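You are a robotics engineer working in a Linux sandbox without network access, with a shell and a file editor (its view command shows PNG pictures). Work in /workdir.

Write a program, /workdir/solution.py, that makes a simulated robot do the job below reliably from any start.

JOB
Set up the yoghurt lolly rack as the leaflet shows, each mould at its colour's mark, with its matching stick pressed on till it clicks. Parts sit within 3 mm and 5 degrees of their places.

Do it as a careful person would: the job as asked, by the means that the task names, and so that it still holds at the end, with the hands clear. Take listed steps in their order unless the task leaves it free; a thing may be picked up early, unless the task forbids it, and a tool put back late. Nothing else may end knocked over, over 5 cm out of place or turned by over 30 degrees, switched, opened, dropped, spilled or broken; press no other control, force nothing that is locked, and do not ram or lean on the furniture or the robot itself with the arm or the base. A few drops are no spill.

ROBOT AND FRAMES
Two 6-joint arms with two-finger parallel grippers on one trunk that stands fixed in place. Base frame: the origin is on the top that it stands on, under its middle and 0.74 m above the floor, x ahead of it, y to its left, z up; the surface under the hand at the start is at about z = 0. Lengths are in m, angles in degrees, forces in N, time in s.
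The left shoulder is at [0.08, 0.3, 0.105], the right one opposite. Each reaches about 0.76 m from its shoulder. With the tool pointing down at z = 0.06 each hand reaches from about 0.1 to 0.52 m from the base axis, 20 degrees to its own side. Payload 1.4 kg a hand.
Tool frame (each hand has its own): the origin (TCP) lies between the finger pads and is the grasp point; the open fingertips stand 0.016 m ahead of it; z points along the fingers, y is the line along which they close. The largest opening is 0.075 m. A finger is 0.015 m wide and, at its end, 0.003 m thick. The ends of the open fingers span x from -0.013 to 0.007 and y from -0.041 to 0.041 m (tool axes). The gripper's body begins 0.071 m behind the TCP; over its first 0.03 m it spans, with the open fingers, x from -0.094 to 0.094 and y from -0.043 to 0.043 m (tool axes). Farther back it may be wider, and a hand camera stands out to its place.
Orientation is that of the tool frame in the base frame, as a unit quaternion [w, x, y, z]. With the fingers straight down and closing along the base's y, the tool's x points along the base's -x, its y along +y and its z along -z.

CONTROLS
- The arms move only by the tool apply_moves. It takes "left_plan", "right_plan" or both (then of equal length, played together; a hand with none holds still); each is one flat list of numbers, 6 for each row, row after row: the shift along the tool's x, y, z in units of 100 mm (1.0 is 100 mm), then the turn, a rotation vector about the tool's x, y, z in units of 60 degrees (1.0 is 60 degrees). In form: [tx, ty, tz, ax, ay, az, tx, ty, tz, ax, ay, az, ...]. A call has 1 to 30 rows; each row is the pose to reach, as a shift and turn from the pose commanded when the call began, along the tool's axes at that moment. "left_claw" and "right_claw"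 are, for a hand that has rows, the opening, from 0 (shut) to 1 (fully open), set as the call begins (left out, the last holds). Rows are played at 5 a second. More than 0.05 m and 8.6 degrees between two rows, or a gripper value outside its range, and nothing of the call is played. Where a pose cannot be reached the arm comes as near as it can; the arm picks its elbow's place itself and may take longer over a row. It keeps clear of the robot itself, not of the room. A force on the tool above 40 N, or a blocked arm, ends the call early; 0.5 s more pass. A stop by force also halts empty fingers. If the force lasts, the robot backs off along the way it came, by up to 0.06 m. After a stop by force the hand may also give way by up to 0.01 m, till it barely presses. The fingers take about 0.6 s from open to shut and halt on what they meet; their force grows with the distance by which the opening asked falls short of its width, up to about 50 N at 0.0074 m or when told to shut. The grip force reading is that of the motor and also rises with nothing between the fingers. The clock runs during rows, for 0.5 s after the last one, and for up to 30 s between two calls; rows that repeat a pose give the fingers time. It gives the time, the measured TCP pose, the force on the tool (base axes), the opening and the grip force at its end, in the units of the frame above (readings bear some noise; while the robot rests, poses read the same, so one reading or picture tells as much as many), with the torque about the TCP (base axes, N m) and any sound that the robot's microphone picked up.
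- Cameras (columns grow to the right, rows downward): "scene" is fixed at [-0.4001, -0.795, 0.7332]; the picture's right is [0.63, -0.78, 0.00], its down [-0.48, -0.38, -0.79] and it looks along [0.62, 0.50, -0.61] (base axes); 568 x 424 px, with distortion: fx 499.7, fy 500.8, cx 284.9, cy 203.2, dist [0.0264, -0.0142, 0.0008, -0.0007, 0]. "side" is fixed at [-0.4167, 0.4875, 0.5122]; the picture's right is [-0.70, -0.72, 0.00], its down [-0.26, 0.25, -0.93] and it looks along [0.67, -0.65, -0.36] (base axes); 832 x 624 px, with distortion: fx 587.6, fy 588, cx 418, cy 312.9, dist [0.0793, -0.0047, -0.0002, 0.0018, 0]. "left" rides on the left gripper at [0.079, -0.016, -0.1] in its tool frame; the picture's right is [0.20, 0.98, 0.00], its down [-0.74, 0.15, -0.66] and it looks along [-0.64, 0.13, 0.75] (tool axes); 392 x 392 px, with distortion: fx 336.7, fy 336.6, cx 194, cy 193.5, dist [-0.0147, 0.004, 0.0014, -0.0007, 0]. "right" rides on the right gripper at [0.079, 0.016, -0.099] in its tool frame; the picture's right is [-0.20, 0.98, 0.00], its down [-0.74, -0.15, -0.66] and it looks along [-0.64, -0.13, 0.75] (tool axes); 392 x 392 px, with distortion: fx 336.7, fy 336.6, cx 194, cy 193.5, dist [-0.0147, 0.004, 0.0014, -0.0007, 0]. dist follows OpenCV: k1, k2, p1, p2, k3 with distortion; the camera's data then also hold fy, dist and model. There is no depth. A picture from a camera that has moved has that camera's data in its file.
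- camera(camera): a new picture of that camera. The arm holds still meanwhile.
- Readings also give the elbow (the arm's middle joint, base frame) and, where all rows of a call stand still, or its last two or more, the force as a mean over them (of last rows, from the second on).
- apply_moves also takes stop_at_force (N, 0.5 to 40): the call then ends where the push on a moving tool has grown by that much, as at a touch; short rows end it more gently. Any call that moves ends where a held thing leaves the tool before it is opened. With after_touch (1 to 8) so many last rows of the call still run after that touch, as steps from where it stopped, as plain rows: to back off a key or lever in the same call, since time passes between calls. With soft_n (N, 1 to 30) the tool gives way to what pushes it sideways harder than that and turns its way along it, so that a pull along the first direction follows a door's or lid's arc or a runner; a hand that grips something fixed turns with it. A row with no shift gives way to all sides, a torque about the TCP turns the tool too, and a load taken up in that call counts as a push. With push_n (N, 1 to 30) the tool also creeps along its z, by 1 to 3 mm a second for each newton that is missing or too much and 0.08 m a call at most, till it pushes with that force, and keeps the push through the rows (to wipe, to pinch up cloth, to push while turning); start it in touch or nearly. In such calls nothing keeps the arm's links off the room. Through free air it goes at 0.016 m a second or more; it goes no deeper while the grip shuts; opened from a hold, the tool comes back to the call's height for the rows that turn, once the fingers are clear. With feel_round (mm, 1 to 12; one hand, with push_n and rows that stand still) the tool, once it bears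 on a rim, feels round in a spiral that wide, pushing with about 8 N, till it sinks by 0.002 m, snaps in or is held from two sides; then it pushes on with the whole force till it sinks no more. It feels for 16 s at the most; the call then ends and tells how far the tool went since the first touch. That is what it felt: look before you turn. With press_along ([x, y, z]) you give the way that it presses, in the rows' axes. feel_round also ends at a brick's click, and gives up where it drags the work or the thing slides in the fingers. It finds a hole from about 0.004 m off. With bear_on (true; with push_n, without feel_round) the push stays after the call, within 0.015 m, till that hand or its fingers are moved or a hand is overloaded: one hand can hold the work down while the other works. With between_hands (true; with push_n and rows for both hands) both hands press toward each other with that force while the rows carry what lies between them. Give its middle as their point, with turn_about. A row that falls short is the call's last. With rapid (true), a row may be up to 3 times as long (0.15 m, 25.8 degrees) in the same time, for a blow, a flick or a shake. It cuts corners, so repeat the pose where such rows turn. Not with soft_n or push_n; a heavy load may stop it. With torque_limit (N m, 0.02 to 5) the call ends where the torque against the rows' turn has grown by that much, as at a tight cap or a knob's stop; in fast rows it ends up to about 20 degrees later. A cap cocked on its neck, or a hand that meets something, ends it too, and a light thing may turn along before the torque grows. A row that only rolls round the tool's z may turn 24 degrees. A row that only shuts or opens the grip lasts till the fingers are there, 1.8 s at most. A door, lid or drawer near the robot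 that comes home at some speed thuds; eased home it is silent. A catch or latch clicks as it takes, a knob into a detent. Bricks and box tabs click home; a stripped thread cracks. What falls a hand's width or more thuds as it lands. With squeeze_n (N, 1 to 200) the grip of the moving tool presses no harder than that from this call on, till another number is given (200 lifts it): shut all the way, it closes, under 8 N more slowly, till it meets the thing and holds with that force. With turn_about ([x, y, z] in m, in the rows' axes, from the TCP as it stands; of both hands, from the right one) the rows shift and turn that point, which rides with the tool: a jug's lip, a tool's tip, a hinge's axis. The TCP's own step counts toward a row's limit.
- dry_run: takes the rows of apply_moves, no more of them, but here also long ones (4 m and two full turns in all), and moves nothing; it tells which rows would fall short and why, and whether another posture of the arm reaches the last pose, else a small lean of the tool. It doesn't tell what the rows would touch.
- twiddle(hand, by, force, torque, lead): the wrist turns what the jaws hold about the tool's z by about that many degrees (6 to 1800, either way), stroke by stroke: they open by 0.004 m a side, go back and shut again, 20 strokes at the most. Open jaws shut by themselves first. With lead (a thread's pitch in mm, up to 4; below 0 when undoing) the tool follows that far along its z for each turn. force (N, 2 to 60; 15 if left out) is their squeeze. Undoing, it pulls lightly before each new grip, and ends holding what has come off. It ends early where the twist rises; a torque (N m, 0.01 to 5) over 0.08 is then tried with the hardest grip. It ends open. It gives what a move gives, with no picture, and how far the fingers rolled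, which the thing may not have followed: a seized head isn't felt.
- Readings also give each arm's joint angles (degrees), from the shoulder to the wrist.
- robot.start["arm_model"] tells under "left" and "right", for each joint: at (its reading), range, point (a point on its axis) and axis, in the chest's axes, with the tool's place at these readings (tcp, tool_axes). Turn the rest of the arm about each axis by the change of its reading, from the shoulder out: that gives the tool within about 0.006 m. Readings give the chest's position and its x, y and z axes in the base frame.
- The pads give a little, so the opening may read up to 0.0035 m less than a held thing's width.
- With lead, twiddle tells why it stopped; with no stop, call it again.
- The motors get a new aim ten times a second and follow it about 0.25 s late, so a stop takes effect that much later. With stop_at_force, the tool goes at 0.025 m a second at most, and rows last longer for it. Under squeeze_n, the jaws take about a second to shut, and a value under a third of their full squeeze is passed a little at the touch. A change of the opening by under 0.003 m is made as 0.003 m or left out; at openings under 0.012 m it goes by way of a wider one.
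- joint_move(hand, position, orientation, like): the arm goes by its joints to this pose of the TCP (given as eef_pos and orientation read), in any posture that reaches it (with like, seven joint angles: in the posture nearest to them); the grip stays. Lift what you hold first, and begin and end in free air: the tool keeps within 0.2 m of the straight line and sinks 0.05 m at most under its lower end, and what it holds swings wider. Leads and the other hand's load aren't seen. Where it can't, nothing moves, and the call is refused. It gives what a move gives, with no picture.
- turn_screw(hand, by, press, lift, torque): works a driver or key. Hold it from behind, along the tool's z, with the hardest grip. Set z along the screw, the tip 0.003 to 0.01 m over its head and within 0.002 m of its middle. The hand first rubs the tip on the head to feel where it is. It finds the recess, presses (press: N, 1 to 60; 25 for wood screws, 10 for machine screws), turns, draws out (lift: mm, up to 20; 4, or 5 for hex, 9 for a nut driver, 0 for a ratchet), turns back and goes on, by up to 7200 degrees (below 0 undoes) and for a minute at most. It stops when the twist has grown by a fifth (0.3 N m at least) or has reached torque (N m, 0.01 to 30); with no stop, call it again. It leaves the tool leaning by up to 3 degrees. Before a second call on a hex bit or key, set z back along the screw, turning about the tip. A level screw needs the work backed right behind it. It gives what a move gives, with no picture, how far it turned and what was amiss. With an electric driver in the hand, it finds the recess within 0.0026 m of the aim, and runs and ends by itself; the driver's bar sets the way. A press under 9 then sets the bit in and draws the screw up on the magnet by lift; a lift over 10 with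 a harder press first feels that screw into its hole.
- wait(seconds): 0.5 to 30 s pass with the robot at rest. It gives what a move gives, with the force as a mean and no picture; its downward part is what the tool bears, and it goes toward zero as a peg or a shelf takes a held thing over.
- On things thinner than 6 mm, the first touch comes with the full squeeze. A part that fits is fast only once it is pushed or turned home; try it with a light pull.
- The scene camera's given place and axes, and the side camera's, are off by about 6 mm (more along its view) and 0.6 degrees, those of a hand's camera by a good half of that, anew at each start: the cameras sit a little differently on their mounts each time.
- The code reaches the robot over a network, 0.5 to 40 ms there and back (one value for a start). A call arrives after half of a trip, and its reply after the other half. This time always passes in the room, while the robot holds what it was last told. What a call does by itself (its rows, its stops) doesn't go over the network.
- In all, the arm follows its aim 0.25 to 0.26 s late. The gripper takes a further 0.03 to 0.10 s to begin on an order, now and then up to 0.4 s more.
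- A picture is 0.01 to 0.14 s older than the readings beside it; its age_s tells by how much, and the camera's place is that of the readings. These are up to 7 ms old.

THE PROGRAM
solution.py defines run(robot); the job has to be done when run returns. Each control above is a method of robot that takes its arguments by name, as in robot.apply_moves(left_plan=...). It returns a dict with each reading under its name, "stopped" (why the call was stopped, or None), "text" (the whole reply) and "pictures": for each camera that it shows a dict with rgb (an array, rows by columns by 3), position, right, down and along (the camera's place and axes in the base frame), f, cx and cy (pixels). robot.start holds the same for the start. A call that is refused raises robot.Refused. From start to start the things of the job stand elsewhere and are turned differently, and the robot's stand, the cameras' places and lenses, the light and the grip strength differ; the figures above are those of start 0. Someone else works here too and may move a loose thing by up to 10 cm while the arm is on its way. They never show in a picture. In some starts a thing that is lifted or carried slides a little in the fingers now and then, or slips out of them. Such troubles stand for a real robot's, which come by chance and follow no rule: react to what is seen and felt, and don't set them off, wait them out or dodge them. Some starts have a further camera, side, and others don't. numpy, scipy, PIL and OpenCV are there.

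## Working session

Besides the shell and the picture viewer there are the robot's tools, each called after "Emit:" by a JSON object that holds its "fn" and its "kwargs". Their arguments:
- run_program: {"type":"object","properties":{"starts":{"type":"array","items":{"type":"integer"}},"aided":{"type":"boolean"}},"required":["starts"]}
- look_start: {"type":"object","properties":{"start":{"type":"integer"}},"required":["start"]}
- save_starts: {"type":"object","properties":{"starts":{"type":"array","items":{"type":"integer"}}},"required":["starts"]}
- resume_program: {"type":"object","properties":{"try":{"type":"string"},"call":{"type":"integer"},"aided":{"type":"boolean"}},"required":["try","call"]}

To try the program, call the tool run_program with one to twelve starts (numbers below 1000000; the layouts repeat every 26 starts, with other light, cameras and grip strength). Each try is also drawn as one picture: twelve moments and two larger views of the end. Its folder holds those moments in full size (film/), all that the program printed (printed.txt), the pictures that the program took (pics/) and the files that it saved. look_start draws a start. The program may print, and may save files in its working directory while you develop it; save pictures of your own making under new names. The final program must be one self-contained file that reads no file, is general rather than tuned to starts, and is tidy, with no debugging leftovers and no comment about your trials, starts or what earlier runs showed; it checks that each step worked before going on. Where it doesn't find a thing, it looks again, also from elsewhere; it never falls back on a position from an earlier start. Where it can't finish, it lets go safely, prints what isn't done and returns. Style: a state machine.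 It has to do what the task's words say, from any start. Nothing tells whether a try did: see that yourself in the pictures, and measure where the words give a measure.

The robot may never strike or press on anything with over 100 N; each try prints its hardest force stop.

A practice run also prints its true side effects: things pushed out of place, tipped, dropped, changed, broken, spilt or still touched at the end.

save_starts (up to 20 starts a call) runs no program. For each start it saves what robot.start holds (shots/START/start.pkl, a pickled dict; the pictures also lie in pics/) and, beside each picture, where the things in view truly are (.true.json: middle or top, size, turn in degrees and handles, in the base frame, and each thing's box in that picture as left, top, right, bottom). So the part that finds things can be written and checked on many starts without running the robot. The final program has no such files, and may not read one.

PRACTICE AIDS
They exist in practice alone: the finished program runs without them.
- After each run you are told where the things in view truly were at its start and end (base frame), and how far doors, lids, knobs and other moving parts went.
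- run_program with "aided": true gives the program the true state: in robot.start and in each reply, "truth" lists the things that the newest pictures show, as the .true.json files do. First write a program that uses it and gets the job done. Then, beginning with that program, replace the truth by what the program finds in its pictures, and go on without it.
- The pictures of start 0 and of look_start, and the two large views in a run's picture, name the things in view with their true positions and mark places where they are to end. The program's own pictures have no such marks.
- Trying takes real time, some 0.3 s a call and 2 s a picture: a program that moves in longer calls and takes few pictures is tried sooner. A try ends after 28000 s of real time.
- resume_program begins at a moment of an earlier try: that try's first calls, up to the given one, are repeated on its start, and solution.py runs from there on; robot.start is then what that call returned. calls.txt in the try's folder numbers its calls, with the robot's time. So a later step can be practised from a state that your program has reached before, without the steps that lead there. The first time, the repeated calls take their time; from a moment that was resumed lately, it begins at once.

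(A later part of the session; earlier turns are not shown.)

```bash
cd /workdir && ls && wc -l src/*.py && cat feas.sh b.sh tr.sh && cat src/10_geometry.py src/20_parts.py src/25_arm.py
```

```text
b.sh
build.py
dev
feas.sh
pics
runs
shots
solution.py
src
src_010
src_014
start0
tmp
tr.sh
   137 src/10_geometry.py
   103 src/20_parts.py
   194 src/25_arm.py
   336 src/30_vision.py
   321 src/40_world.py
   308 src/45_search.py
   152 src/50_paths.py
   245 src/55_grasps.py
   170 src/60_motion.py
   445 src/70_job.py
  2411 total
cd /workdir; (python dev/feas.py $(seq 0 2 25) > tmp/f0.txt 2>&1 &  python dev/feas.py $(seq 1 2 25) > tmp/f1.txt 2>&1; wait); cat tmp/f0.txt tmp/f1.txt | sort -n
cd /workdir && python build.py dev/snap.py dev/hooks.py && python dev/lint.py
# tr.sh RUN FROM TO : compact trace
awk -v a=${2:-0} -v b=${3:-99999} '$1+0>=a && $1+0<=b || $1+0==0 && a==0' /workdir/runs/$1/trace.txt | grep -v '^[0-9]* > \(locate\|take\|carry\|align\|lower\|press\|release\|recover\)' | sed -e 's/  */ /g; s/\[ /[/g; s/ \]/]/g; s/ mould/M/g; s/ stick/S/g; s/ None$//; s/-0\. /0 /g; s/\. / /g' | cut -c1-${W:-150}
"""Assembles the yoghurt lolly rack: plate on its posts, five moulds, five sticks.

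The arms' readings are off by degrees, so every picture of a known part also
calibrates the arm that took it. Parts are found by fitting their outlines,
grasps and paths are planned against the parts found, and a state machine
checks each step before it takes the next.
"""
import itertools

import cv2
import numpy as np

# --------------------------------------------------------------------------
# Rigid motions. Poses are 4 x 4 matrices; a twist is (rotation, shift).
# --------------------------------------------------------------------------

DEG = np.pi / 180
MM = 1e-3
X, Y, Z = 0, 1, 2


def shift(x=0.0, y=0.0, z=0.0):
    x, y, z = np.broadcast_arrays(x, y, z)
    pose = np.tile(np.eye(4), x.shape + (1, 1))
    pose[..., 0, 3], pose[..., 1, 3], pose[..., 2, 3] = x, y, z
    return pose


def turn(axis, angle):
    angle = np.asarray(angle, float)
    i, j = (axis + 1) % 3, (axis + 2) % 3
    pose = np.tile(np.eye(4), angle.shape + (1, 1))
    pose[..., i, i] = pose[..., j, j] = np.cos(angle)
    pose[..., j, i] = np.sin(angle)
    pose[..., i, j] = -pose[..., j, i]
    return pose


def flat(x, y, yaw, z=0.0):
    return shift(x, y, z) @ turn(Z, yaw)


def inverse(pose):
    result = np.array(pose)
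    result[..., :3, :3] = np.swapaxes(pose[..., :3, :3], -1, -2)
    result[..., :3, 3:] = -result[..., :3, :3] @ pose[..., :3, 3:]
    return result


def apply(pose, points):
    return np.asarray(points) @ np.swapaxes(pose[..., :3, :3], -1, -2) + (
        pose[..., None, :3, 3] if pose.ndim > 2 else pose[:3, 3])


def from_twist(twist):
    pose = shift(*twist[3:])
    pose[:3, :3] = cv2.Rodrigues(np.array(twist[:3], float))[0]
    return pose


def to_twist(pose):
    r = pose[:3, :3]
    axis = np.array([r[2, 1] - r[1, 2], r[0, 2] - r[2, 0], r[1, 0] - r[0, 1]]) / 2
    sine, cosine = np.linalg.norm(axis), (np.trace(r) - 1) / 2
    if cosine < -0.9:
        return np.r_[cv2.Rodrigues(np.array(r))[0].ravel(), pose[:3, 3]]
    return np.r_[axis * np.arctan2(sine, cosine) / max(sine, 1e-12), pose[:3, 3]]


def adjoint(pose):
    """Takes twists from the axes of `pose` to those of its parent."""
    r, (x, y, z) = pose[:3, :3], pose[:3, 3]
    result = np.zeros((6, 6))
    result[:3, :3] = result[3:, 3:] = r
    result[3:, :3] = np.array([[0, -z, y], [z, 0, -x], [-y, x, 0]]) @ r
    return result


def difference(a, b):
    """The distance and the angle between two poses."""
    twist = to_twist(inverse(a) @ b)
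    return np.linalg.norm(twist[3:]), np.linalg.norm(twist[:3])


def between(a, b, share):
    return a @ from_twist(to_twist(inverse(a) @ b) * share)


def heading(pose):
    return np.arctan2(pose[1, 0], pose[0, 0])


def spread(degrees, millimetres):
    """The six standard deviations of a twist."""
    return np.r_[np.broadcast_to(degrees, 3) * DEG, np.broadcast_to(millimetres, 3) * MM]


def ramp(value, low, high):
    return np.clip((value - low) / (high - low), 0, 1)


def unit(vectors):
    return vectors / np.maximum(np.linalg.norm(vectors, axis=-1, keepdims=True), 1e-12)



def cross(a, b):
    return a[..., [1, 2, 0]] * b[..., [2, 0, 1]] - a[..., [2, 0, 1]] * b[..., [1, 2, 0]]


def rotation_of(pose):
    return shift(*-pose[:3, 3]) @ pose


class Boxes:
    """A set of boxes with rounded corners."""

    def __init__(self, boxes):
        self.backs = inverse(np.array([pose for pose, _, _ in boxes]))
        self.halves = np.array([half for _, half, _ in boxes])
        self.radii = np.array([radius for _, _, radius in boxes])

    def distances(self, points, chosen=slice(None)):
        """Signed distances, one row for each chosen box."""
        beyond = np.abs(apply(self.backs[chosen], points)) - self.halves[chosen, None]
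        x, y, z = np.moveaxis(beyond, -1, 0)
        outside = np.sqrt(np.maximum(x, 0) ** 2 + np.maximum(y, 0) ** 2 + np.maximum(z, 0) ** 2)
        inside = np.minimum(np.maximum(np.maximum(x, y), z), 0)
        return outside + inside - self.radii[chosen, None]

    def hide(self, eye, points, margin=1 * MM):
        """Which points lie in or behind a box, as seen from the eye."""
        origins = apply(self.backs, eye[None])
        steps = apply(self.backs, points) - origins + 1e-12
        halves = (self.halves + 0.85 * self.radii[:, None] + margin)[:, None] * np.sign(steps)
        enter, leave = ((-halves - origins) / steps).max(-1), ((halves - origins) / steps).min(-1)
        return ((enter < leave) & (enter < 1) & (enter > 0)).any(0)


# --------------------------------------------------------------------------
# The parts, drawn in millimetres. x is a part's long side and z points up.
# --------------------------------------------------------------------------

COLOURS = ("pink", "orange", "yellow", "brown", "blue")  # along the plate's x
PITCH = 64 * MM
SLOTS = {colour: (index - 2) * PITCH for index, colour in enumerate(COLOURS)}
PLATE_ON_REST, PLATE_ON_POSTS, PLATE_THICKNESS = 14 * MM, 50 * MM, 8 * MM
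POCKET_FLOOR = 6 * MM
MOULD_HEIGHT = 85 * MM
BLOCK_HEIGHT = 56 * MM
PLUG_DEPTH, STEM_LENGTH, HANDLE_HEIGHT = 6.5 * MM, 55.6 * MM, 39.5 * MM
LEAFLET_LEAN = 30 * DEG
SHEET = shift(z=5 * MM) @ turn(X, np.pi / 2 - LEAFLET_LEAN) @ shift(y=0.1485)  # in the leaflet
HALF_TURN = turn(Z, np.pi)


def box(size, centre, lean=0.0, radius=0.0):
    """A box with rounded corners: its pose, its half sizes and its radius."""
    return turn(X, lean) @ shift(*np.multiply(centre, MM)), np.multiply(size, MM / 2), radius * MM


def corners_of(part):
    pose, half, _ = part
    return apply(pose, half * list(itertools.product((-1, 1), repeat=3)))


def ring(length, width, radius, z, steps=4):
    angles = (np.arange(4)[:, None] + np.linspace(0, 1, steps)) * np.pi / 2
    corners = np.array([(1, 1), (-1, 1), (-1, -1), (1, -1)])[:, None] * [
        length / 2 - radius, width / 2 - radius]
    points = (corners + radius * np.stack([np.cos(angles), np.sin(angles)], -1)).reshape(-1, 2)
    return np.c_[points, np.full(len(points), z)] * MM


def beads(start, end, count):
    """A row of balls (x, y, z, radius)."""
    return np.linspace(start, end, count) * MM


def mirrored(balls, *axes):
    for axis in axes:
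        balls = np.vstack([balls, balls * np.where(np.arange(4) == axis, -1, 1)])
    return np.unique(balls, axis=0)


BOXES = {
    "mould": [box((43, 23, 42), (0, 0, 21)), box((48.5, 27.2, 43), (0, 0, 63.5))],
    "stick": [box((55.6, 34.3, 3.6), (0, 0, 1.8)), box((44, 21, 6.5), (0, 0, -3.25)),
              box((12, 3.4, 50), (0, 0, -30.6)), box((21, 7.7, 36), (0, 0, 21.5))],
    "plate": [box((374, 58, 8), (0, 0, 4))],
    "base": [box((380, 90, 6), (0, 0, 3)), box((320, 40, 14), (0, 0, 7))]
            + [box(size, (x, 0, size[2] / 2)) for x in (-174, 174)
               for size in ((18, 18, 50), (8, 8, 66))],
    "rest": [box((10, 80, 14), (x, 0, 7)) for x in (-97, 97)],
    "block": [box((150, 190, 56), (0, 0, 28))],
    "leaflet": [box((420, 40, 297), (0, 20, 148.5), lean=-LEAFLET_LEAN),
                box((420, 150, 60), (0, 118, 30)), box((4000, 400, 4000), (0, 400, 0))],
}

BALLS = {
    "mould": mirrored(np.vstack([beads((9, 0, 10, 10), (11, 0, 72, 13.5), 6),
                                 beads((21, 10, 82, 3), (15.5, 6.5, 3, 3), 2)]), X, Y),
    "stick": mirrored(np.vstack([beads((24, 13, 1.8, 3), (0, 14, 1.8, 3), 3),
                                 beads((25, 0, 1.8, 3), (14, 0, -1, 6), 2),
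                                 beads((3, 0, -12, 3), (2, 0, -53, 3), 5),
                                 beads((6, 0, 12, 4), (6, 0, 35.5, 4), 3)]), X, Y),
    "plate": mirrored(np.vstack([beads((0, y, 4, 4), (183, y, 4, 4), 14)
                                 for y in (0, 12, 25)]), X, Y),
}

# Convex pieces, whose joint outline is what a camera sees of a part.
PIECES = {
    "mould": [np.vstack([ring(37.4, 19.4, 5, 0), ring(48.5, 27.2, 6.9, 84.6)])],
    "stick": [np.vstack([ring(55.6, 34.3, 8.2, 0), ring(55.6, 34.3, 8.2, 3.6)]),
              np.vstack([ring(44.9, 21.9, 4, 0), ring(39.3, 18.5, 4, -6.5)]),
              np.vstack([ring(12.1, 3.4, 1.5, 0, 2), ring(12.1, 3.4, 1.5, -51.6, 2),
                         ring(8, 2.4, 1, -55.6, 2)]),
              np.vstack([ring(18.1, 7.9, 2.5, 3.6, 3), ring(21.9, 7.7, 2.5, 35.4, 3),
                         ring(15.6, 6.3, 2, 39.5, 3)])],
}

MARKS = {colour: [ring(53, 13, 0, 8, 1) + [x, 0.0216, 0],
                  np.vstack([ring(53, 1, 0, z, 1) for z in (0, 8)]) + [x, -0.029, 0]]
         for colour, x in SLOTS.items()}

FINGER = np.array([(4.8, 0.3, 16.3), (5.9, 2.6, 15.8), (-6.5, -0.2, 14.9), (8.9, -0.1, 8.3),
                   (6.1, 7.3, -11.2), (-25.9, 0.7, -7.3), (10.2, 4.3, -68), (5.3, 25.3, -54.5),
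                   (-67.1, 2.7, -54.4), (4.4, 25.5, -68)]) * MM


def finger_pieces(gap):
    fingers = [(FINGER + [0, gap / 2, 0]) * [1, side, 1] for side in (1, -1)]
    return [piece for finger in fingers for piece in (finger[:6], finger[3:])]


# The camera pole in the middle of the robot, and the foot of each arm.
STAND = [box((0, 0, 90), (0, 0, 0), radius=52),
         (turn(Y, -21 * DEG) @ shift(z=0.5), np.array([0, 0, 0.42]), 0.035)]
FOOT = [box((0, 0, 120), (0, 0, 20), radius=42), box((80, 200, 6), (0, 0, 3)),
        box((0, 0, 0), (0, 0, 98), radius=65)]


# --------------------------------------------------------------------------
# An arm: its ideal kinematics, its errors, and the room that it takes up.
# --------------------------------------------------------------------------

UPPER_ARM, FOREARM, WRIST = 0.264, (-0.06, 0.245), 0.074
SHOULDER = (0.02, 0.105)
AXES = (Z, Y, Y, Y, X, Z)
LINKS = (shift(), shift(SHOULDER[0], 0, SHOULDER[1]), shift(z=UPPER_ARM),
         shift(FOREARM[0], 0, FOREARM[1]), shift(z=WRIST), shift(), shift(0.044, 0, 0.1663))
LOWER_LIMITS = np.array([-145, -86, 5, -87, -87, -117]) * DEG
UPPER_LIMITS = np.array([145, 116, 172, 87, 87, 117]) * DEG
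STRAIGHT_ELBOW = 8 * DEG - np.arctan2(*FOREARM)
MASSES = ((1, 1.47, (0, 0, 0.132)), (2, 0.98, (-0.03, 0, 0.122)), (3, 0.47, (0, 0, 0.059)),
          (5, 1.05, (0.002, 0, 0.045)))  # link, kg, centre
OPEN = 0.075

# An arm's errors: a twist before each joint and before the tool, the camera's
# place on its mount, each joint's give under load, and the first joint's play.
TWISTS, MOUNT, GIVE, PLAY, ERROR_COUNT = slice(0, 42), slice(42, 48), slice(48, 54), 54, 55
USUAL_ERRORS = np.r_[np.zeros(48), np.array([0, 0.02, 0.2, 0.2, 0.8, 0, -0.08]) * DEG]
ERROR_SPREAD = np.r_[
    spread((0.7, 0.7, 2.2), (2, 2, 2)), np.tile(spread((0.4, 2.2, 0.4), 1.5), 3),
    spread((2.2, 0.4, 0.4), 1.5), spread((0.4, 0.4, 2.2), 1.5), spread(0.2, 1),
    spread(0.5, (3, 3, 5)), np.array([0.001, 0.08, 0.2, 0.3, 0.5, 0.3, 0.06]) * DEG]

# Balls that cover the links, and the hand in the tool's axes, with some room to spare.
LINK_BALLS = (
    (1, beads((0, 0, 0, 52), (0, 0, 264, 52), 6)),
    (2, np.vstack([beads((-52, 0, 5, 54), (-60, 0, 200, 42), 5), beads((-60, 0, 245, 48), 0, 1)])),
    (3, np.vstack([beads((0, 0, 74, 41), (-60, 0, 74, 41), 3), beads((-45, 0, 30, 35), 0, 1)])),
    (6, np.vstack([beads((-44, 0, -135, 35), (-44, 0, -108, 35), 2), beads((0, 0, -125, 11), (50, 0, -112, 11), 3),
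                   beads((-80, 0, -97, 20), 0, 1)]
        + [beads((x, -41, -78, 11), (x, 41, -78, 11), 5) for x in (-85, -57, -30, -5)])),
)
CAMERA_BALL = 24 * MM
COARSE_BALLS = (*LINK_BALLS[:3], (6, np.array([(-44, 0, -90, 75), (79, 0, -99, 40), (-10, 0, -25, 65)]) * MM))
COARSE_RADII = np.concatenate([balls[:, 3] for _, balls in COARSE_BALLS])
FINGER_BALLS = np.vstack([
    beads((3.5, 1.6, 14.5, 1.7), (-6, 1.6, 14.5, 1.7), 3), beads((6, 2.3, 7, 2.5), (5, 3.6, -10, 3.8), 4),
    beads((-11, 2, 6, 2.2), (-25, 2.8, -11, 3), 3), beads((-33, 4, -22, 4), (-62, 7, -50, 8), 4),
    beads((1, 5, -20, 6), (-4, 9, -46, 10), 3), beads((-17, 4, -24, 5), (-33, 8, -44, 9), 2),
    beads((-4, 12, -61, 12), (-78, 12, -61, 12), 5), beads((-89, 5, -58, 5.5), (-89, 17, -58, 5.5), 2)])
HAND_EXTREMES = np.array([(0, 0, 15, 1), (79, 0, -99, 24), (-88, 0, -59, 6), (-80, 0, -97, 20)]) * MM


def finger_balls(gap):
    return mirrored(FINGER_BALLS + [0, gap / 2, 0, 0], Y)


def slack(q):
    """How far postures are from the ends of the joints' ranges."""
    nearest = np.minimum(q - LOWER_LIMITS, UPPER_LIMITS - q).min(-1)
    return np.minimum(nearest, q[..., 2] - STRAIGHT_ELBOW)


def beside_upper_arm(frames, balls):
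    """How far balls in the tool's axes are from the axis of the upper arm."""
    x, y, z = np.moveaxis(apply(inverse(frames[1]) @ frames[6], balls[:, :3]), -1, 0)
    return (np.sqrt(x ** 2 + y ** 2 + (z - np.clip(z, 0, UPPER_ARM)) ** 2) - balls[:, 3]).min(-1)


def camera_pose(picture):
    left, _, right = np.linalg.svd(np.array([picture[axis] for axis in ("right", "down", "along")]).T)
    pose = shift(*picture["position"])
    pose[:3, :3] = left @ right
    return pose


class Arm:
    """Joint angles are those that the motors read; poses are true ones."""

    def __init__(self, side, start):
        self.side = side
        self.foot = shift(*start["arm_model"][side]["point"][0][:2])
        self.swing_sign = start["arm_model"][side]["axis"][0][Z]
        self.given_mount = inverse(self.read_pose(start)) @ camera_pose(start["pictures"][side])
        self.q, self.sweep = np.zeros(6), 0.0
        self.held = None
        self.offering = None  # the grasp and the grip in which it holds a part out for the other hand
        self.strain = np.zeros(6)  # by how much its joints have been told to press on
        self.set_errors(USUAL_ERRORS)
        self.read(start)

    def set_errors(self, errors):
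        self.errors = errors
        twists = errors[TWISTS].reshape(-1, 6)
        self.links = [link @ from_twist(twist) for link, twist in zip(LINKS, twists)]
        self.offsets = twists[np.arange(6), AXES]
        self.mount = self.given_mount @ from_twist(errors[MOUNT])

    def read_pose(self, reply):
        w, *vector = reply[self.side + "_orientation"]
        rotation = unit(np.array(vector)) * 2 * np.arctan2(np.linalg.norm(vector), w)
        return from_twist(np.r_[rotation, reply[self.side + "_eef_pos"]])

    def read(self, reply):
        self.reading = self.read_pose(reply)
        q = self.ideal_angles(self.reading, self.swing_sign * reply[self.side + "_joint angles"][0] * DEG)
        if abs(q[0] - self.q[0]) > 0.3 * DEG:
            self.sweep = np.sign(q[0] - self.q[0])
        self.q = q
        self.gap = reply[self.side + "_finger_gap"]
        self.force = np.array(reply[self.side + "_contact_force"])

    def chain(self, q, links):
        frames, frame = [], self.foot
        for index, axis in enumerate(AXES):
            frame = frame @ links[index] @ turn(axis, q[..., index])
            frames.append(frame)
        return frames + [frame @ links[-1]]

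    def ideal_pose(self, q):
        return self.chain(q, LINKS)[-1]

    def ideal_angles(self, pose, known_swing=None):
        """Closed-form inverse kinematics; an arm that falls short has a straight elbow."""
        wrist = inverse(self.foot) @ pose @ inverse(LINKS[-1])
        swing = np.arctan2(wrist[..., Y, 3], wrist[..., X, 3])
        if known_swing is not None and np.cos(swing - known_swing) < 0:  # the wrist is behind the axis
            swing -= np.copysign(np.pi, swing)
        local = turn(Z, -swing) @ wrist
        lean = -np.arcsin(np.clip(local[..., 1, 2], -1, 1))
        pitch = np.arctan2(local[..., 0, 2], local[..., 2, 2]) % (2 * np.pi)
        rest = turn(X, -lean) @ turn(Y, -pitch) @ local
        out = local[..., X, 3] - SHOULDER[0] - WRIST * np.sin(pitch)
        up = local[..., Z, 3] - SHOULDER[1] - WRIST * np.cos(pitch)
        forearm = np.hypot(*FOREARM)
        bend = np.arccos(np.clip((out ** 2 + up ** 2 - UPPER_ARM ** 2 - forearm ** 2)
                                 / (2 * UPPER_ARM * forearm), -1, 1))
        shoulder = np.arctan2(out, up) - np.arctan2(forearm * np.sin(bend),
                                                    UPPER_ARM + forearm * np.cos(bend))
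        elbow = bend - np.arctan2(*FOREARM)
        return np.stack([swing, shoulder, elbow, pitch - shoulder - elbow, lean,
                         np.arctan2(rest[..., 1, 0], rest[..., 0, 0])], -1)

    def loads(self, q):
        """The torque of gravity about each joint."""
        frames = self.chain(q, LINKS)
        torques = np.zeros(np.shape(q))
        for link, mass, centre in MASSES:
            point = frames[link] @ np.r_[centre, 1]
            for joint in range(1, link + 1):
                lever, axis = point - frames[joint][..., 3], frames[joint][..., AXES[joint]]
                torques[..., joint] += 9.81 * mass * (lever[..., 0] * axis[..., 1]
                                                      - lever[..., 1] * axis[..., 0])
        return torques

    def frames(self, q, sweep=0.0, loads=None):
        bent = q + self.errors[GIVE] * (self.loads(q) if loads is None else loads)
        bent[..., 0] += self.errors[PLAY] * sweep
        return self.chain(bent, self.links)

    def pose(self, q=None):
        return (self.frames(self.q, self.sweep) if q is None else self.frames(q))[-1]

    def angles(self, pose, rounds=2):
        """The readings at which the tool truly has this pose, and whether it can."""
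        aim = self.ideal_angles(pose)
        q = aim - self.offsets
        for _ in range(rounds):
            q = q + np.clip(aim - self.ideal_angles(self.pose(q)), -0.1, 0.1)
        return q, (slack(q) > 0) & (aim[..., 2] > STRAIGHT_ELBOW)

    def camera_jacobian(self, q, sweep, loads):
        """The camera's true pose, and how it moves in its own axes with each error."""
        frames = self.frames(q, sweep, loads)
        camera = frames[-1] @ self.mount
        back = inverse(camera)
        blocks = [adjoint(back @ frame @ link) for frame, link in zip([self.foot] + frames, self.links)]
        joints = np.stack([block[:, axis] for block, axis in zip(blocks, AXES)], 1)
        return camera, np.hstack(blocks + [np.eye(6), joints * loads, joints[:, :1] * sweep])

    def bodies(self, gap):
        """The groups of balls that make up the arm, each with the link that carries it."""
        camera = np.r_[self.given_mount[:3, 3], CAMERA_BALL][None]
        return [*LINK_BALLS, (6, camera), (6, finger_balls(gap))]

    def centres(self, q):
        """Where the coarse balls are in these postures."""
        frames = self.frames(q)
        return np.concatenate([apply(frames[link], balls[:, :3]) for link, balls in COARSE_BALLS], -2)

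    def boxes(self, q=None):
        """The arm as it stands, or in this posture."""
        frames = self.frames(self.q if q is None else q)
        return [(shift(*centre), np.zeros(3), radius) for link, balls in self.bodies(self.gap)
                for centre, radius in zip(apply(frames[link], balls[:, :3]), balls[:, 3])]

    def distances(self, postures, other, route):
        """For each of its postures, how near the other arm comes along a route."""
        apart = self.centres(postures)[:, :, None, None] - other.centres(route)
        return (np.linalg.norm(apart, axis=-1) - COARSE_RADII[:, None, None] - COARSE_RADII).min((1, 2, 3))
```

```bash
cd /workdir && cat src/70_job.py
```

```text
# --------------------------------------------------------------------------
# The job.
# --------------------------------------------------------------------------

SQUEEZE = {"plate": 30, "mould": 20, "stick": 200}  # N
GENTLE_SQUEEZE, TOUCH, HARDEST_PUSH = 10, 10, 30  # N
YIELDING = 0.35 * MM  # by how much a stick is let go sideways at each step, for each newton
MOST_STRAIN = 10 * DEG  # by which a joint is told to press on
EMPTY = 1.5 * MM  # jaws that shut further than this hold nothing
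LAST_STRETCH = {"plate": 24 * MM, "mould": 12 * MM, "stick": 30 * MM}  # above the seat
SEATED = 3.5 * MM  # a part that stays higher than this stands on an edge
ON_RIM = 9 * MM  # a stick that is lower than this may touch the rim of its mould
LOOSENING = 5.5 * MM  # so far a stick may be lifted, for its mould then stays in the pocket
CATCHING = 26 * MM  # a stick that is deeper in its mould than this would lift the mould with it
FREE_HEIGHT = {"plate": 0.075, "mould": 0.066, "stick": 0.153}  # above this, a part is out of the rack
LANDMARKS = {"plate": [(-0.17, 0.008), (0, 0.008), (0.17, 0.008)], "mould": [(0, MOULD_HEIGHT)],
             "base": [(-0.15, 0.014), (0, 0.014), (0.15, 0.014)], "stick": [(0, 0.02)]}  # x, z
# How far a part may seem to be off its place: sideways and upward at its landmarks, and by its turn.
LEEWAY = {"plate": (3.5 * MM, SEATED, 2 * DEG), "mould": (6 * MM, SEATED, 7 * DEG), "stick": (7 * MM, 7 * MM, 8 * DEG)}
TRIES_IN_A_ROW, MOST_TRIES, MOST_SETBACKS, MOST_TROUBLES = 3, 12, 6, 50

# Where to feel for a seat, in turn. A mould is tilted about the slot that it has passed.
SLOT = shift(z=40 * MM)
AROUND = [(0, 0), (0, 1), (0, -1), (1, 0), (-1, 0)]
NUDGES = {
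    "plate": [shift(2 * MM * x) @ turn(Z, 0.6 * DEG * y) for x, y in AROUND],
    "mould": [SLOT @ turn(X, 2.2 * DEG * y) @ turn(Y, 3 * DEG * x) @ inverse(SLOT) for x, y in AROUND],
    "stick": [shift(1.5 * MM * x, 1.5 * MM * y) for x, y in AROUND],
}


class Job:
    """A state machine: each state does one step, checks it, and returns the next state."""

    def __init__(self, robot):
        self.robot, self.world = robot, World(robot.start)
        self.driver = Driver(robot, self.world)
        self.steps = ([self.world.plate], self.world.moulds, self.world.sticks)  # the leaflet's order
        self.parts = [thing for step in self.steps for thing in step]
        self.tries = dict.fromkeys(self.parts, 0)
        self.failures = {thing: [] for thing in self.parts}  # the arms and grasps that did not do
        self.thing = self.arm = self.grasp = None  # the part in work, and how it is taken
        self.origin = None  # where it was taken from
        self.support = self.seat = None  # on what it goes next (None: the room), and where on that
        self.nudges, self.setbacks = [], 0

    def run(self):
        state, troubles = self.survey, 0
        while state:
            try:
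                state = state()
            except (Trouble, self.robot.Refused) as trouble:
                print(f"{state.__name__}: {trouble}")
                troubles += 1
                if troubles > MOST_TROUBLES:
                    self.tries, self.setbacks = dict.fromkeys(self.parts, MOST_TRIES), MOST_SETBACKS
                state = self.recover if troubles < MOST_TROUBLES + 6 else self.report

    # Where the parts are.

    def in_place(self, thing):
        if thing.missing:
            return False
        goal, marks = self.world.nearest_goal(thing), [(x, 0, z) for x, z in LANDMARKS[thing.kind]]
        offsets = apply(thing.pose, marks) - apply(goal, marks)
        off = np.hypot(*offsets.T[:2]).max(), np.abs(offsets[:, Z]).max(), difference(goal, thing.pose)[1]
        return np.all(np.less(off, LEEWAY[thing.kind]))

    def caught(self):
        """Whether the part in work is a stick that stands deep in its mould."""
        thing, mould = self.thing, self.world.support_of(self.thing)
        if thing.kind != "stick" or not mould.fitted:
            return False
        offset = to_twist(inverse(self.world.nearest_goal(thing)) @ thing.pose)
        return thing.clicked or np.all(np.abs(offset) < spread(18, (12, 12, CATCHING / MM)))

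    def urgency(self, thing):
        """The part in work goes on for a while; then lying parts, which need more room in the rack."""
        return self.tries[thing] // TRIES_IN_A_ROW, thing is not self.thing, thing.missing or thing.pose[Z, Z] > 0.9

    def plan(self):
        thing = self.thing
        planner = Planner(self.world, thing, self.failures[thing])
        if thing.kind == "stick" and not self.world.support_of(thing).fitted:
            cost, *move = planner.plan_stopover()
        elif thing.kind == "plate" and self.setbacks > 2:
            cost, *move = planner.plan([self.origin])
        else:
            cost, *move = planner.plan(self.world.goals(thing), self.setbacks)
        print("plan", round(cost, 1), move[0].side, (move[1]["pose"][:3, 3] / MM).round(), move[1]["pose"][:3, 2].round(1), round(move[1]["width"] / MM), "skew", round(difference(shift(), move[1]["skew"])[1] / DEG), move[2] is None or move[2][:3, 3].round(2))  # DEV
        if not np.isfinite(cost):
            self.tries[thing] += TRIES_IN_A_ROW - 1
            raise Trouble(f"no way to move the {thing.name}")
        return move

    def aim_at(self, target):
        final = any(difference(goal, target)[0] < 3 * MM for goal in self.world.goals(self.thing))
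        self.support = self.world.support_of(self.thing) if final else None
        self.seat = inverse(self.support.pose) @ target if final else target
        self.nudges = list(NUDGES[self.thing.kind])

    def target(self, view):
        """Where the part goes next, as this view shows it."""
        return self.support.seen_in(view) @ self.seat if self.support else self.seat

    def tool_for(self, pose, above=0.0):
        return shift(z=above) @ pose @ inverse(self.thing.grip)

    # Looking.

    def look(self):
        """Takes a picture with the working hand, and follows up whatever has moved."""
        thing, arm = self.thing, self.arm
        if arm.held and arm.gap < EMPTY:
            raise Trouble(f"the {thing.name} has slipped out of the hand")
        view = self.driver.look(arm)
        finder = Finder(self.world, [view])
        if arm.held and thing.colour and (thing.lost or not thing.fit):
            finder.in_hand(thing)
            print("in hand search", thing.name, thing.shown_in(view))  # DEV
        if arm.held and thing.lost:
            raise Trouble(f"the {thing.name} does not show in the hand")
        for colour in () if self.world.other(arm).offering else COLOURS:
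            finder.small(colour)
        return view

    def height(self):
        """Takes a picture, and tells how far the held part's higher end is above its seat."""
        offset = inverse(self.target(self.look())) @ self.thing.pose
        print(self.thing.name, "down", (to_twist(offset) / spread(1, 1)).round(1))  # DEV
        return max(apply(offset, (x, 0, 0))[Z] for x, _ in LANDMARKS[self.thing.kind])

    def examine(self, things, arms, most=1):
        """Looks at these things till all of them have been in view; returns the views."""
        points = np.array([apply(thing.pose, (x, 0, z)) for thing in things for x, z in LANDMARKS[thing.kind]])
        needs, views = np.ones(len(points)), []
        while len(views) < most and needs.max() > 0.5:
            view, shown = self.driver.look_at(arms, points, needs, but=things)
            needs *= 1 - shown
            views.append(view)
        return views

    def search(self, things, least, most):
        """Looks round until all these things are found: first where they were, or where their colour shows."""
        world, views = self.world, []
        spots = grid(shift(), (-0.15, 0.85), (-0.95, 0.95), 0.05)
        points = np.c_[spots, np.full(len(spots), 0.03)][world.within_reach(spots, 0.75)]
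        needs, hints, used = np.ones(len(points)), [thing.pose[:3, 3] for thing in things if thing.place], []
        for count in range(most):
            for hint in hints:
                if all(np.linalg.norm(hint - other) > 0.06 for other in used):
                    needs += 100 * np.exp(-np.sum((points - hint)[:, :2] ** 2, 1) / 0.07 ** 2)
                    used.append(hint)
            arms = [world.arms[count % 2]] if count < least else [arm for arm in world.arms if not arm.held]
            view, shown = self.driver.look_at(arms, points, needs * world.promise(points))
            needs *= 1 - 0.85 * shown
            views.append(view)
            if count >= max(least / 2 - 1, 1):
                finder = Finder(world, views)
                finder.everything(thorough=len(things) == 1 or count > 2 * least)
                hints = [patch.view.on_level(patch.centre, 0.03) for thing in things
                         if thing.missing and thing.colour and world.leaflet.place
                         for patch in finder.patches(thing.colour)[:2]]
            if count + 1 >= least and not any(thing.missing for thing in things):
                return True
        return False

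    def find(self, thing):
        if thing.missing and not self.search([thing], 0, 14):
            self.tries[self.thing] += TRIES_IN_A_ROW - 1
            raise Trouble(f"the {thing.name} is not to be found")

    def check_base(self):
        base = self.world.base
        self.find(base)
        views = self.examine([base], [arm for arm in self.world.arms if not arm.held] + [self.arm] * bool(self.arm), 3)
        Finder(self.world, views).recount()
        if not any(map(base.shown_in, views)):
            base.misses = SURELY_GONE
            self.find(base)

    # States.

    def survey(self):
        world = self.world
        for arm in world.arms:
            self.driver.look(arm)
        for arm in world.arms:
            self.driver.follow(arm, [arm.q, HOME])
        self.search(world.things, 10, 30)
        return self.choose

    def choose(self):
        """Picks the next part."""
        world = self.world
        if not all(thing.place for thing in (world.plate, world.base, world.leaflet)):
            return self.finish
        for step in self.steps:
            waiting = [thing for thing in step if not thing.fitted and self.tries[thing] < MOST_TRIES
                       and (thing is world.plate or world.support_of(thing).fitted)]
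            if waiting:
                self.thing, self.setbacks = min(waiting, key=self.urgency), 0
                self.tries[self.thing] += 1
                return self.locate
        return self.inspect

    def locate(self):
        """Makes sure that the part's place is known, and picks an arm and a grasp."""
        thing = self.thing
        if thing is self.world.plate:
            self.check_base()
        self.find(thing)
        if (thing.kind != "stick" or thing.clicked) and self.in_place(thing):
            thing.fitted = True
            return self.choose
        arm, grasp, _ = self.plan()
        if self.arm not in (None, arm):
            self.driver.park(self.arm)
        self.arm, self.grasp = arm, grasp
        return self.reach

    def reach(self):
        """Brings the open hand before the part, and makes sure that the part is still there."""
        thing, arm, driver = self.thing, self.arm, self.driver
        pose, before = thing.pose, self.grasp["pose"] @ self.grasp["skew"] @ shift(z=-APPROACH)

        def check():
            self.look()
            if thing.lost or np.any(np.greater(difference(pose, thing.pose), (15 * MM, 12 * DEG))):
                raise Trouble(f"the {thing.name} is not where it was")

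        driver.grip(arm, self.grasp["width"] + OPEN_BY)
        driver.go(arm, driver.space(arm, alone=True).hover(pose @ before, 0.07))
        check()
        driver.go(arm, arm.angles(thing.pose @ before, 3)[0])
        check()
        return self.take

    def take(self):
        """Grips the part, and lifts it or has the other hand let go of it."""
        thing, arm, driver, grasp = self.thing, self.arm, self.driver, self.grasp
        giver, askew = self.world.other(arm), difference(grasp["skew"], shift())[1] > 5 * DEG
        pose = thing.seen_in(driver.latest[arm])
        if giver.offering and not thing.shown_in(driver.latest[arm]):
            raise Trouble(f"the {thing.name} does not show in the other hand")
        tool = pose @ grasp["pose"] @ grasp["skew"]
        driver.settle(arm, tool @ shift(z=-APPROACH / 2), 1.2 * MM)
        driver.slide(arm, tool, stop_at_force=TOUCH)
        if difference(arm.pose(), tool)[0] > 6 * MM:
            raise Trouble(f"the hand met something on its way to the {thing.name}")
        driver.grip(arm, 0, GENTLE_SQUEEZE if askew else SQUEEZE[thing.kind])
        print(thing.name, "taken", (to_twist(inverse(arm.pose()) @ tool) / spread(1, 1)).round(1), "gap", round(arm.gap / MM, 1), thing.shown_in(driver.latest[arm]))  # DEV
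        if not max(grasp["width"] - 5 * MM, EMPTY) < arm.gap < grasp["width"] + (12 if askew else 4) * MM:
            thing.misses = SURELY_GONE
            raise Trouble(f"the jaws missed the {thing.name}")
        caught, driver.clicked = self.caught(), False
        miss = to_twist(inverse(arm.pose()) @ pose @ grasp["pose"]) * [0, 1, 0, 1, 0, 1]
        self.world.take(thing, arm, grasp, from_twist(miss) @ inverse(grasp["pose"]))
        if giver.offering:
            giver.offering = None
            driver.withdraw(giver, giver.gap + OPEN_BY)
            driver.park(giver)
            return self.carry
        self.origin = pose
        if caught:
            return self.loosen
        if driver.slide(arm, shift(z=lift_of(thing, pose)) @ arm.pose())["stopped"]:
            raise Trouble(f"the {thing.name} did not come up")
        if askew:
            driver.grip(arm, 0, SQUEEZE[thing.kind])
        driver.rise(arm)
        return self.carry

    def carry(self):
        """Brings the part over the place where it is to go next, or holds it out for the other hand."""
        thing, arm, driver, world = self.thing, self.arm, self.driver, self.world
        grip = thing.grip  # DEV
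        view = self.look()
        print("first look", (to_twist(thing.grip @ inverse(grip)) / spread(1, 1)).round(1), thing.fit and (thing.fit.count, round(thing.fit.share, 2)))  # DEV
        self.find(world.support_of(thing))
        taker, grasp, target = self.plan()
        if taker is not arm:
            driver.go(arm, arm.angles(self.tool_for(target), 3)[0])
            world.hold_out(thing, self.look())
            self.arm, self.grasp = taker, grasp
            return self.reach
        self.aim_at(target)
        lift = lift_of(thing, target)
        if self.support is world.base:  # the plate hides the base from straight above
            driver.go(arm, driver.space(arm, alone=True).aside(self.tool_for(target, lift + 0.03)))
            if not world.base.shown_in(self.look()) or self.setbacks:
                self.check_base()
        driver.go(arm, driver.space(arm, alone=True).hover(self.tool_for(self.target(view), lift), 0.05))
        driver.go(arm, arm.angles(self.tool_for(self.target(self.look()), lift), 3)[0])
        return self.align

    def align(self):
        """Lines the part up, and lowers it to just above its seat."""
        thing, support = self.thing, self.support
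        target = self.target(self.look())
        if support and support is not self.world.base and support.misses >= 2:
            support.misses = SURELY_GONE
            raise Trouble(f"the {support.name} is not at its place")
        if support and support.kind == "mould" and not self.in_place(support):
            support.fitted = False
            raise Trouble(f"the {support.name} does not sit right")
        lift, last = lift_of(thing, target), LAST_STRETCH[thing.kind]
        self.driver.settle(self.arm, self.tool_for(target, lift))
        if lift > last:
            self.driver.slide(self.arm, self.tool_for(target, last), stop_at_force=TOUCH)
            if (thing.pose - target)[Z, 3] > last + 15 * MM:
                raise Trouble(f"the {thing.name} did not go in")
        return self.lower

    def lower(self):
        """Sets the part down; if it stands on an edge, tries a little to the side."""
        thing, arm, driver = self.thing, self.arm, self.driver
        target = self.target(self.look()) @ self.nudges.pop(0)
        above = min(LAST_STRETCH[thing.kind], lift_of(thing, target))
        driver.settle(arm, self.tool_for(target, above), 0.5 * MM)
        if self.support and thing.kind == "stick":
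            return self.press
        driver.slide(arm, self.tool_for(target, -1 * MM), 4 * MM, stop_at_force=TOUCH)
        return self.ease if self.support and self.height() > SEATED else self.release

    def ease(self):
        """Lifts a part off the edge that it stands on, for another try."""
        if not self.nudges and self.thing.kind == "plate":
            raise Trouble("the plate does not go onto its posts")
        if not self.nudges:
            return self.release
        self.driver.slide(self.arm, shift(z=7 * MM) @ self.arm.pose())
        return self.lower

    def loosen(self):
        """Raises and straightens a stick that stands in its mould, a little elsewhere at each try."""
        thing, arm = self.thing, self.arm
        self.aim_at(self.world.nearest_goal(thing))
        target = self.target(self.look()) @ self.nudges[(self.tries[thing] - 1) // 2 % len(self.nudges)]
        above = (thing.pose - target)[Z, 3]
        self.driver.slide(arm, shift(z=np.clip(ON_RIM - above, 0, LOOSENING)) @ arm.pose())
        self.driver.settle(arm, self.tool_for(target, (thing.pose - target)[Z, 3]), 0.5 * MM)
        self.seat = self.seat @ inverse(self.target(self.driver.latest[arm])) @ target
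        return self.press

    def press(self):
        """Pushes the stick down step by step till it clicks, and lets the mould guide it."""
        thing, arm, driver = self.thing, self.arm, self.driver
        tool, arm.strain = self.tool_for(self.target(driver.latest[arm])), np.zeros(6)
        hardest, aside = TOUCH if thing.clicked else HARDEST_PUSH, np.zeros(2)
        for _ in range(30):
            above = (arm.pose() - tool)[Z, 3]
            print("press", (to_twist(inverse(tool) @ arm.pose()) / spread(1, 1)).round(1), "above", round(above / MM, 1), arm.force, (arm.strain / DEG).round(1), (aside / MM).round(1), driver.clicked)  # DEV
            if driver.clicked or arm.force[Z] > hardest or np.abs(arm.strain).max() > MOST_STRAIN or above < -6 * MM:
                break
            if above < ON_RIM and arm.force[Z] > 3:
                aside = np.clip(aside + YIELDING * arm.force[:2], -3.5 * MM, 3.5 * MM)
            reply = driver.slide(arm, shift(*aside, above - np.clip(above / 3, 2.5 * MM, 8 * MM)) @ tool)
            if reply["stopped"]:
                arm.strain = np.zeros(6)
            if reply["stopped"] or "out of reach" in reply["text"]:
                break
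        driver.relax(arm)
        self.seat = self.seat @ shift(z=0 if driver.clicked else max(above, 0))
        return self.release

    def release(self):
        """Lets go, draws back, and looks where the part has come to rest."""
        thing, arm, driver = self.thing, self.arm, self.driver
        pose = self.support.pose @ self.seat if self.support else self.seat
        pressed = thing.kind == "stick" and self.support
        driver.grip(arm, arm.gap + RELEASE_BY)
        thing.clicked |= bool(pressed and driver.clicked)
        self.world.let_go(thing, pose, PUSHED if pressed and not thing.clicked else JUST_PUT)
        thing.fitted = thing.clicked
        driver.slide(arm, arm.pose() @ shift(z=-APPROACH))
        self.look()
        driver.rise(arm)
        self.look()
        if not thing.fit and not thing.shown_in(self.examine([thing], [arm])[0]) and not thing.fitted:
            thing.misses = SURELY_GONE
        thing.clicked |= bool(pressed and driver.clicked)
        thing.fitted = (thing.kind != "stick" or thing.clicked) and self.in_place(thing)
        if self.support and not thing.fitted:
            self.failures[thing].append((arm, self.grasp["pose"]))
        print(thing.name, "rests", (to_twist(inverse(pose) @ thing.pose) / spread(1, 1)).round(1), thing.clicked, thing.fitted, thing.lost)  # DEV
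        return self.choose

    def recover(self):
        """Gets the hand clear. A part that is still held is carried anew or, at last, set down."""
        thing, arm, driver, world = self.thing, self.arm, self.driver, self.world
        if not arm:
            return self.choose
        self.setbacks += 1
        self.failures[thing].append((arm, self.grasp["pose"]))
        giver = world.other(arm)
        if giver.offering:
            world.take(thing, giver, *giver.offering)
            self.arm, self.grasp = giver, thing.grasp
            driver.withdraw(arm, arm.gap + OPEN_BY)
            driver.park(arm)
            arm = giver
        if arm.held:
            driver.grip(arm, 0, SQUEEZE[thing.kind])
            if arm.gap > EMPTY and self.setbacks < MOST_SETBACKS:
                if self.caught():
                    return self.loosen
                driver.slide(arm, shift(z=np.clip(FREE_HEIGHT[thing.kind] - thing.pose[Z, 3], 0, 0.07)) @ arm.pose())
                driver.rise(arm)
                return self.carry
            if arm.gap > EMPTY:
                driver.slide(arm, shift(z=-thing.pose[Z, 3]) @ arm.pose(), stop_at_force=TOUCH)
            world.let_go(thing, thing.pose)
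            thing.misses = SURELY_GONE
        if driver.space(arm).lowest(arm.q[None])[0] < TALLEST_PART + 0.03:
            driver.withdraw(arm, max(arm.gap, self.grasp["width"] + OPEN_BY))
        driver.rise(arm)
        return self.choose

    def inspect(self):
        """Looks the rack over; what is not as it should be is done again."""
        world = self.world
        outer = [thing for thing in world.moulds + world.sticks if thing.fitted and not world.buried(thing)]
        if outer:
            self.examine(outer, world.arms, 3)
        wrong = [thing for thing in outer if not self.in_place(thing)]
        print("inspect", [t.name for t in wrong], [(round(difference(world.nearest_goal(t), t.pose)[0] / MM, 1), t.misses) for t in outer])  # DEV
        for thing in wrong:
            thing.fitted = False
        return self.choose if wrong else self.finish

    def finish(self):
        for arm in self.world.arms:
            self.driver.park(arm)
        return self.report

    def report(self):
        undone = [thing.name for thing in self.parts if not thing.fitted]
        print("Not done: " + ", ".join(undone) if undone else "The rack is set up.")


def run(robot):
    Job(robot).run()
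```

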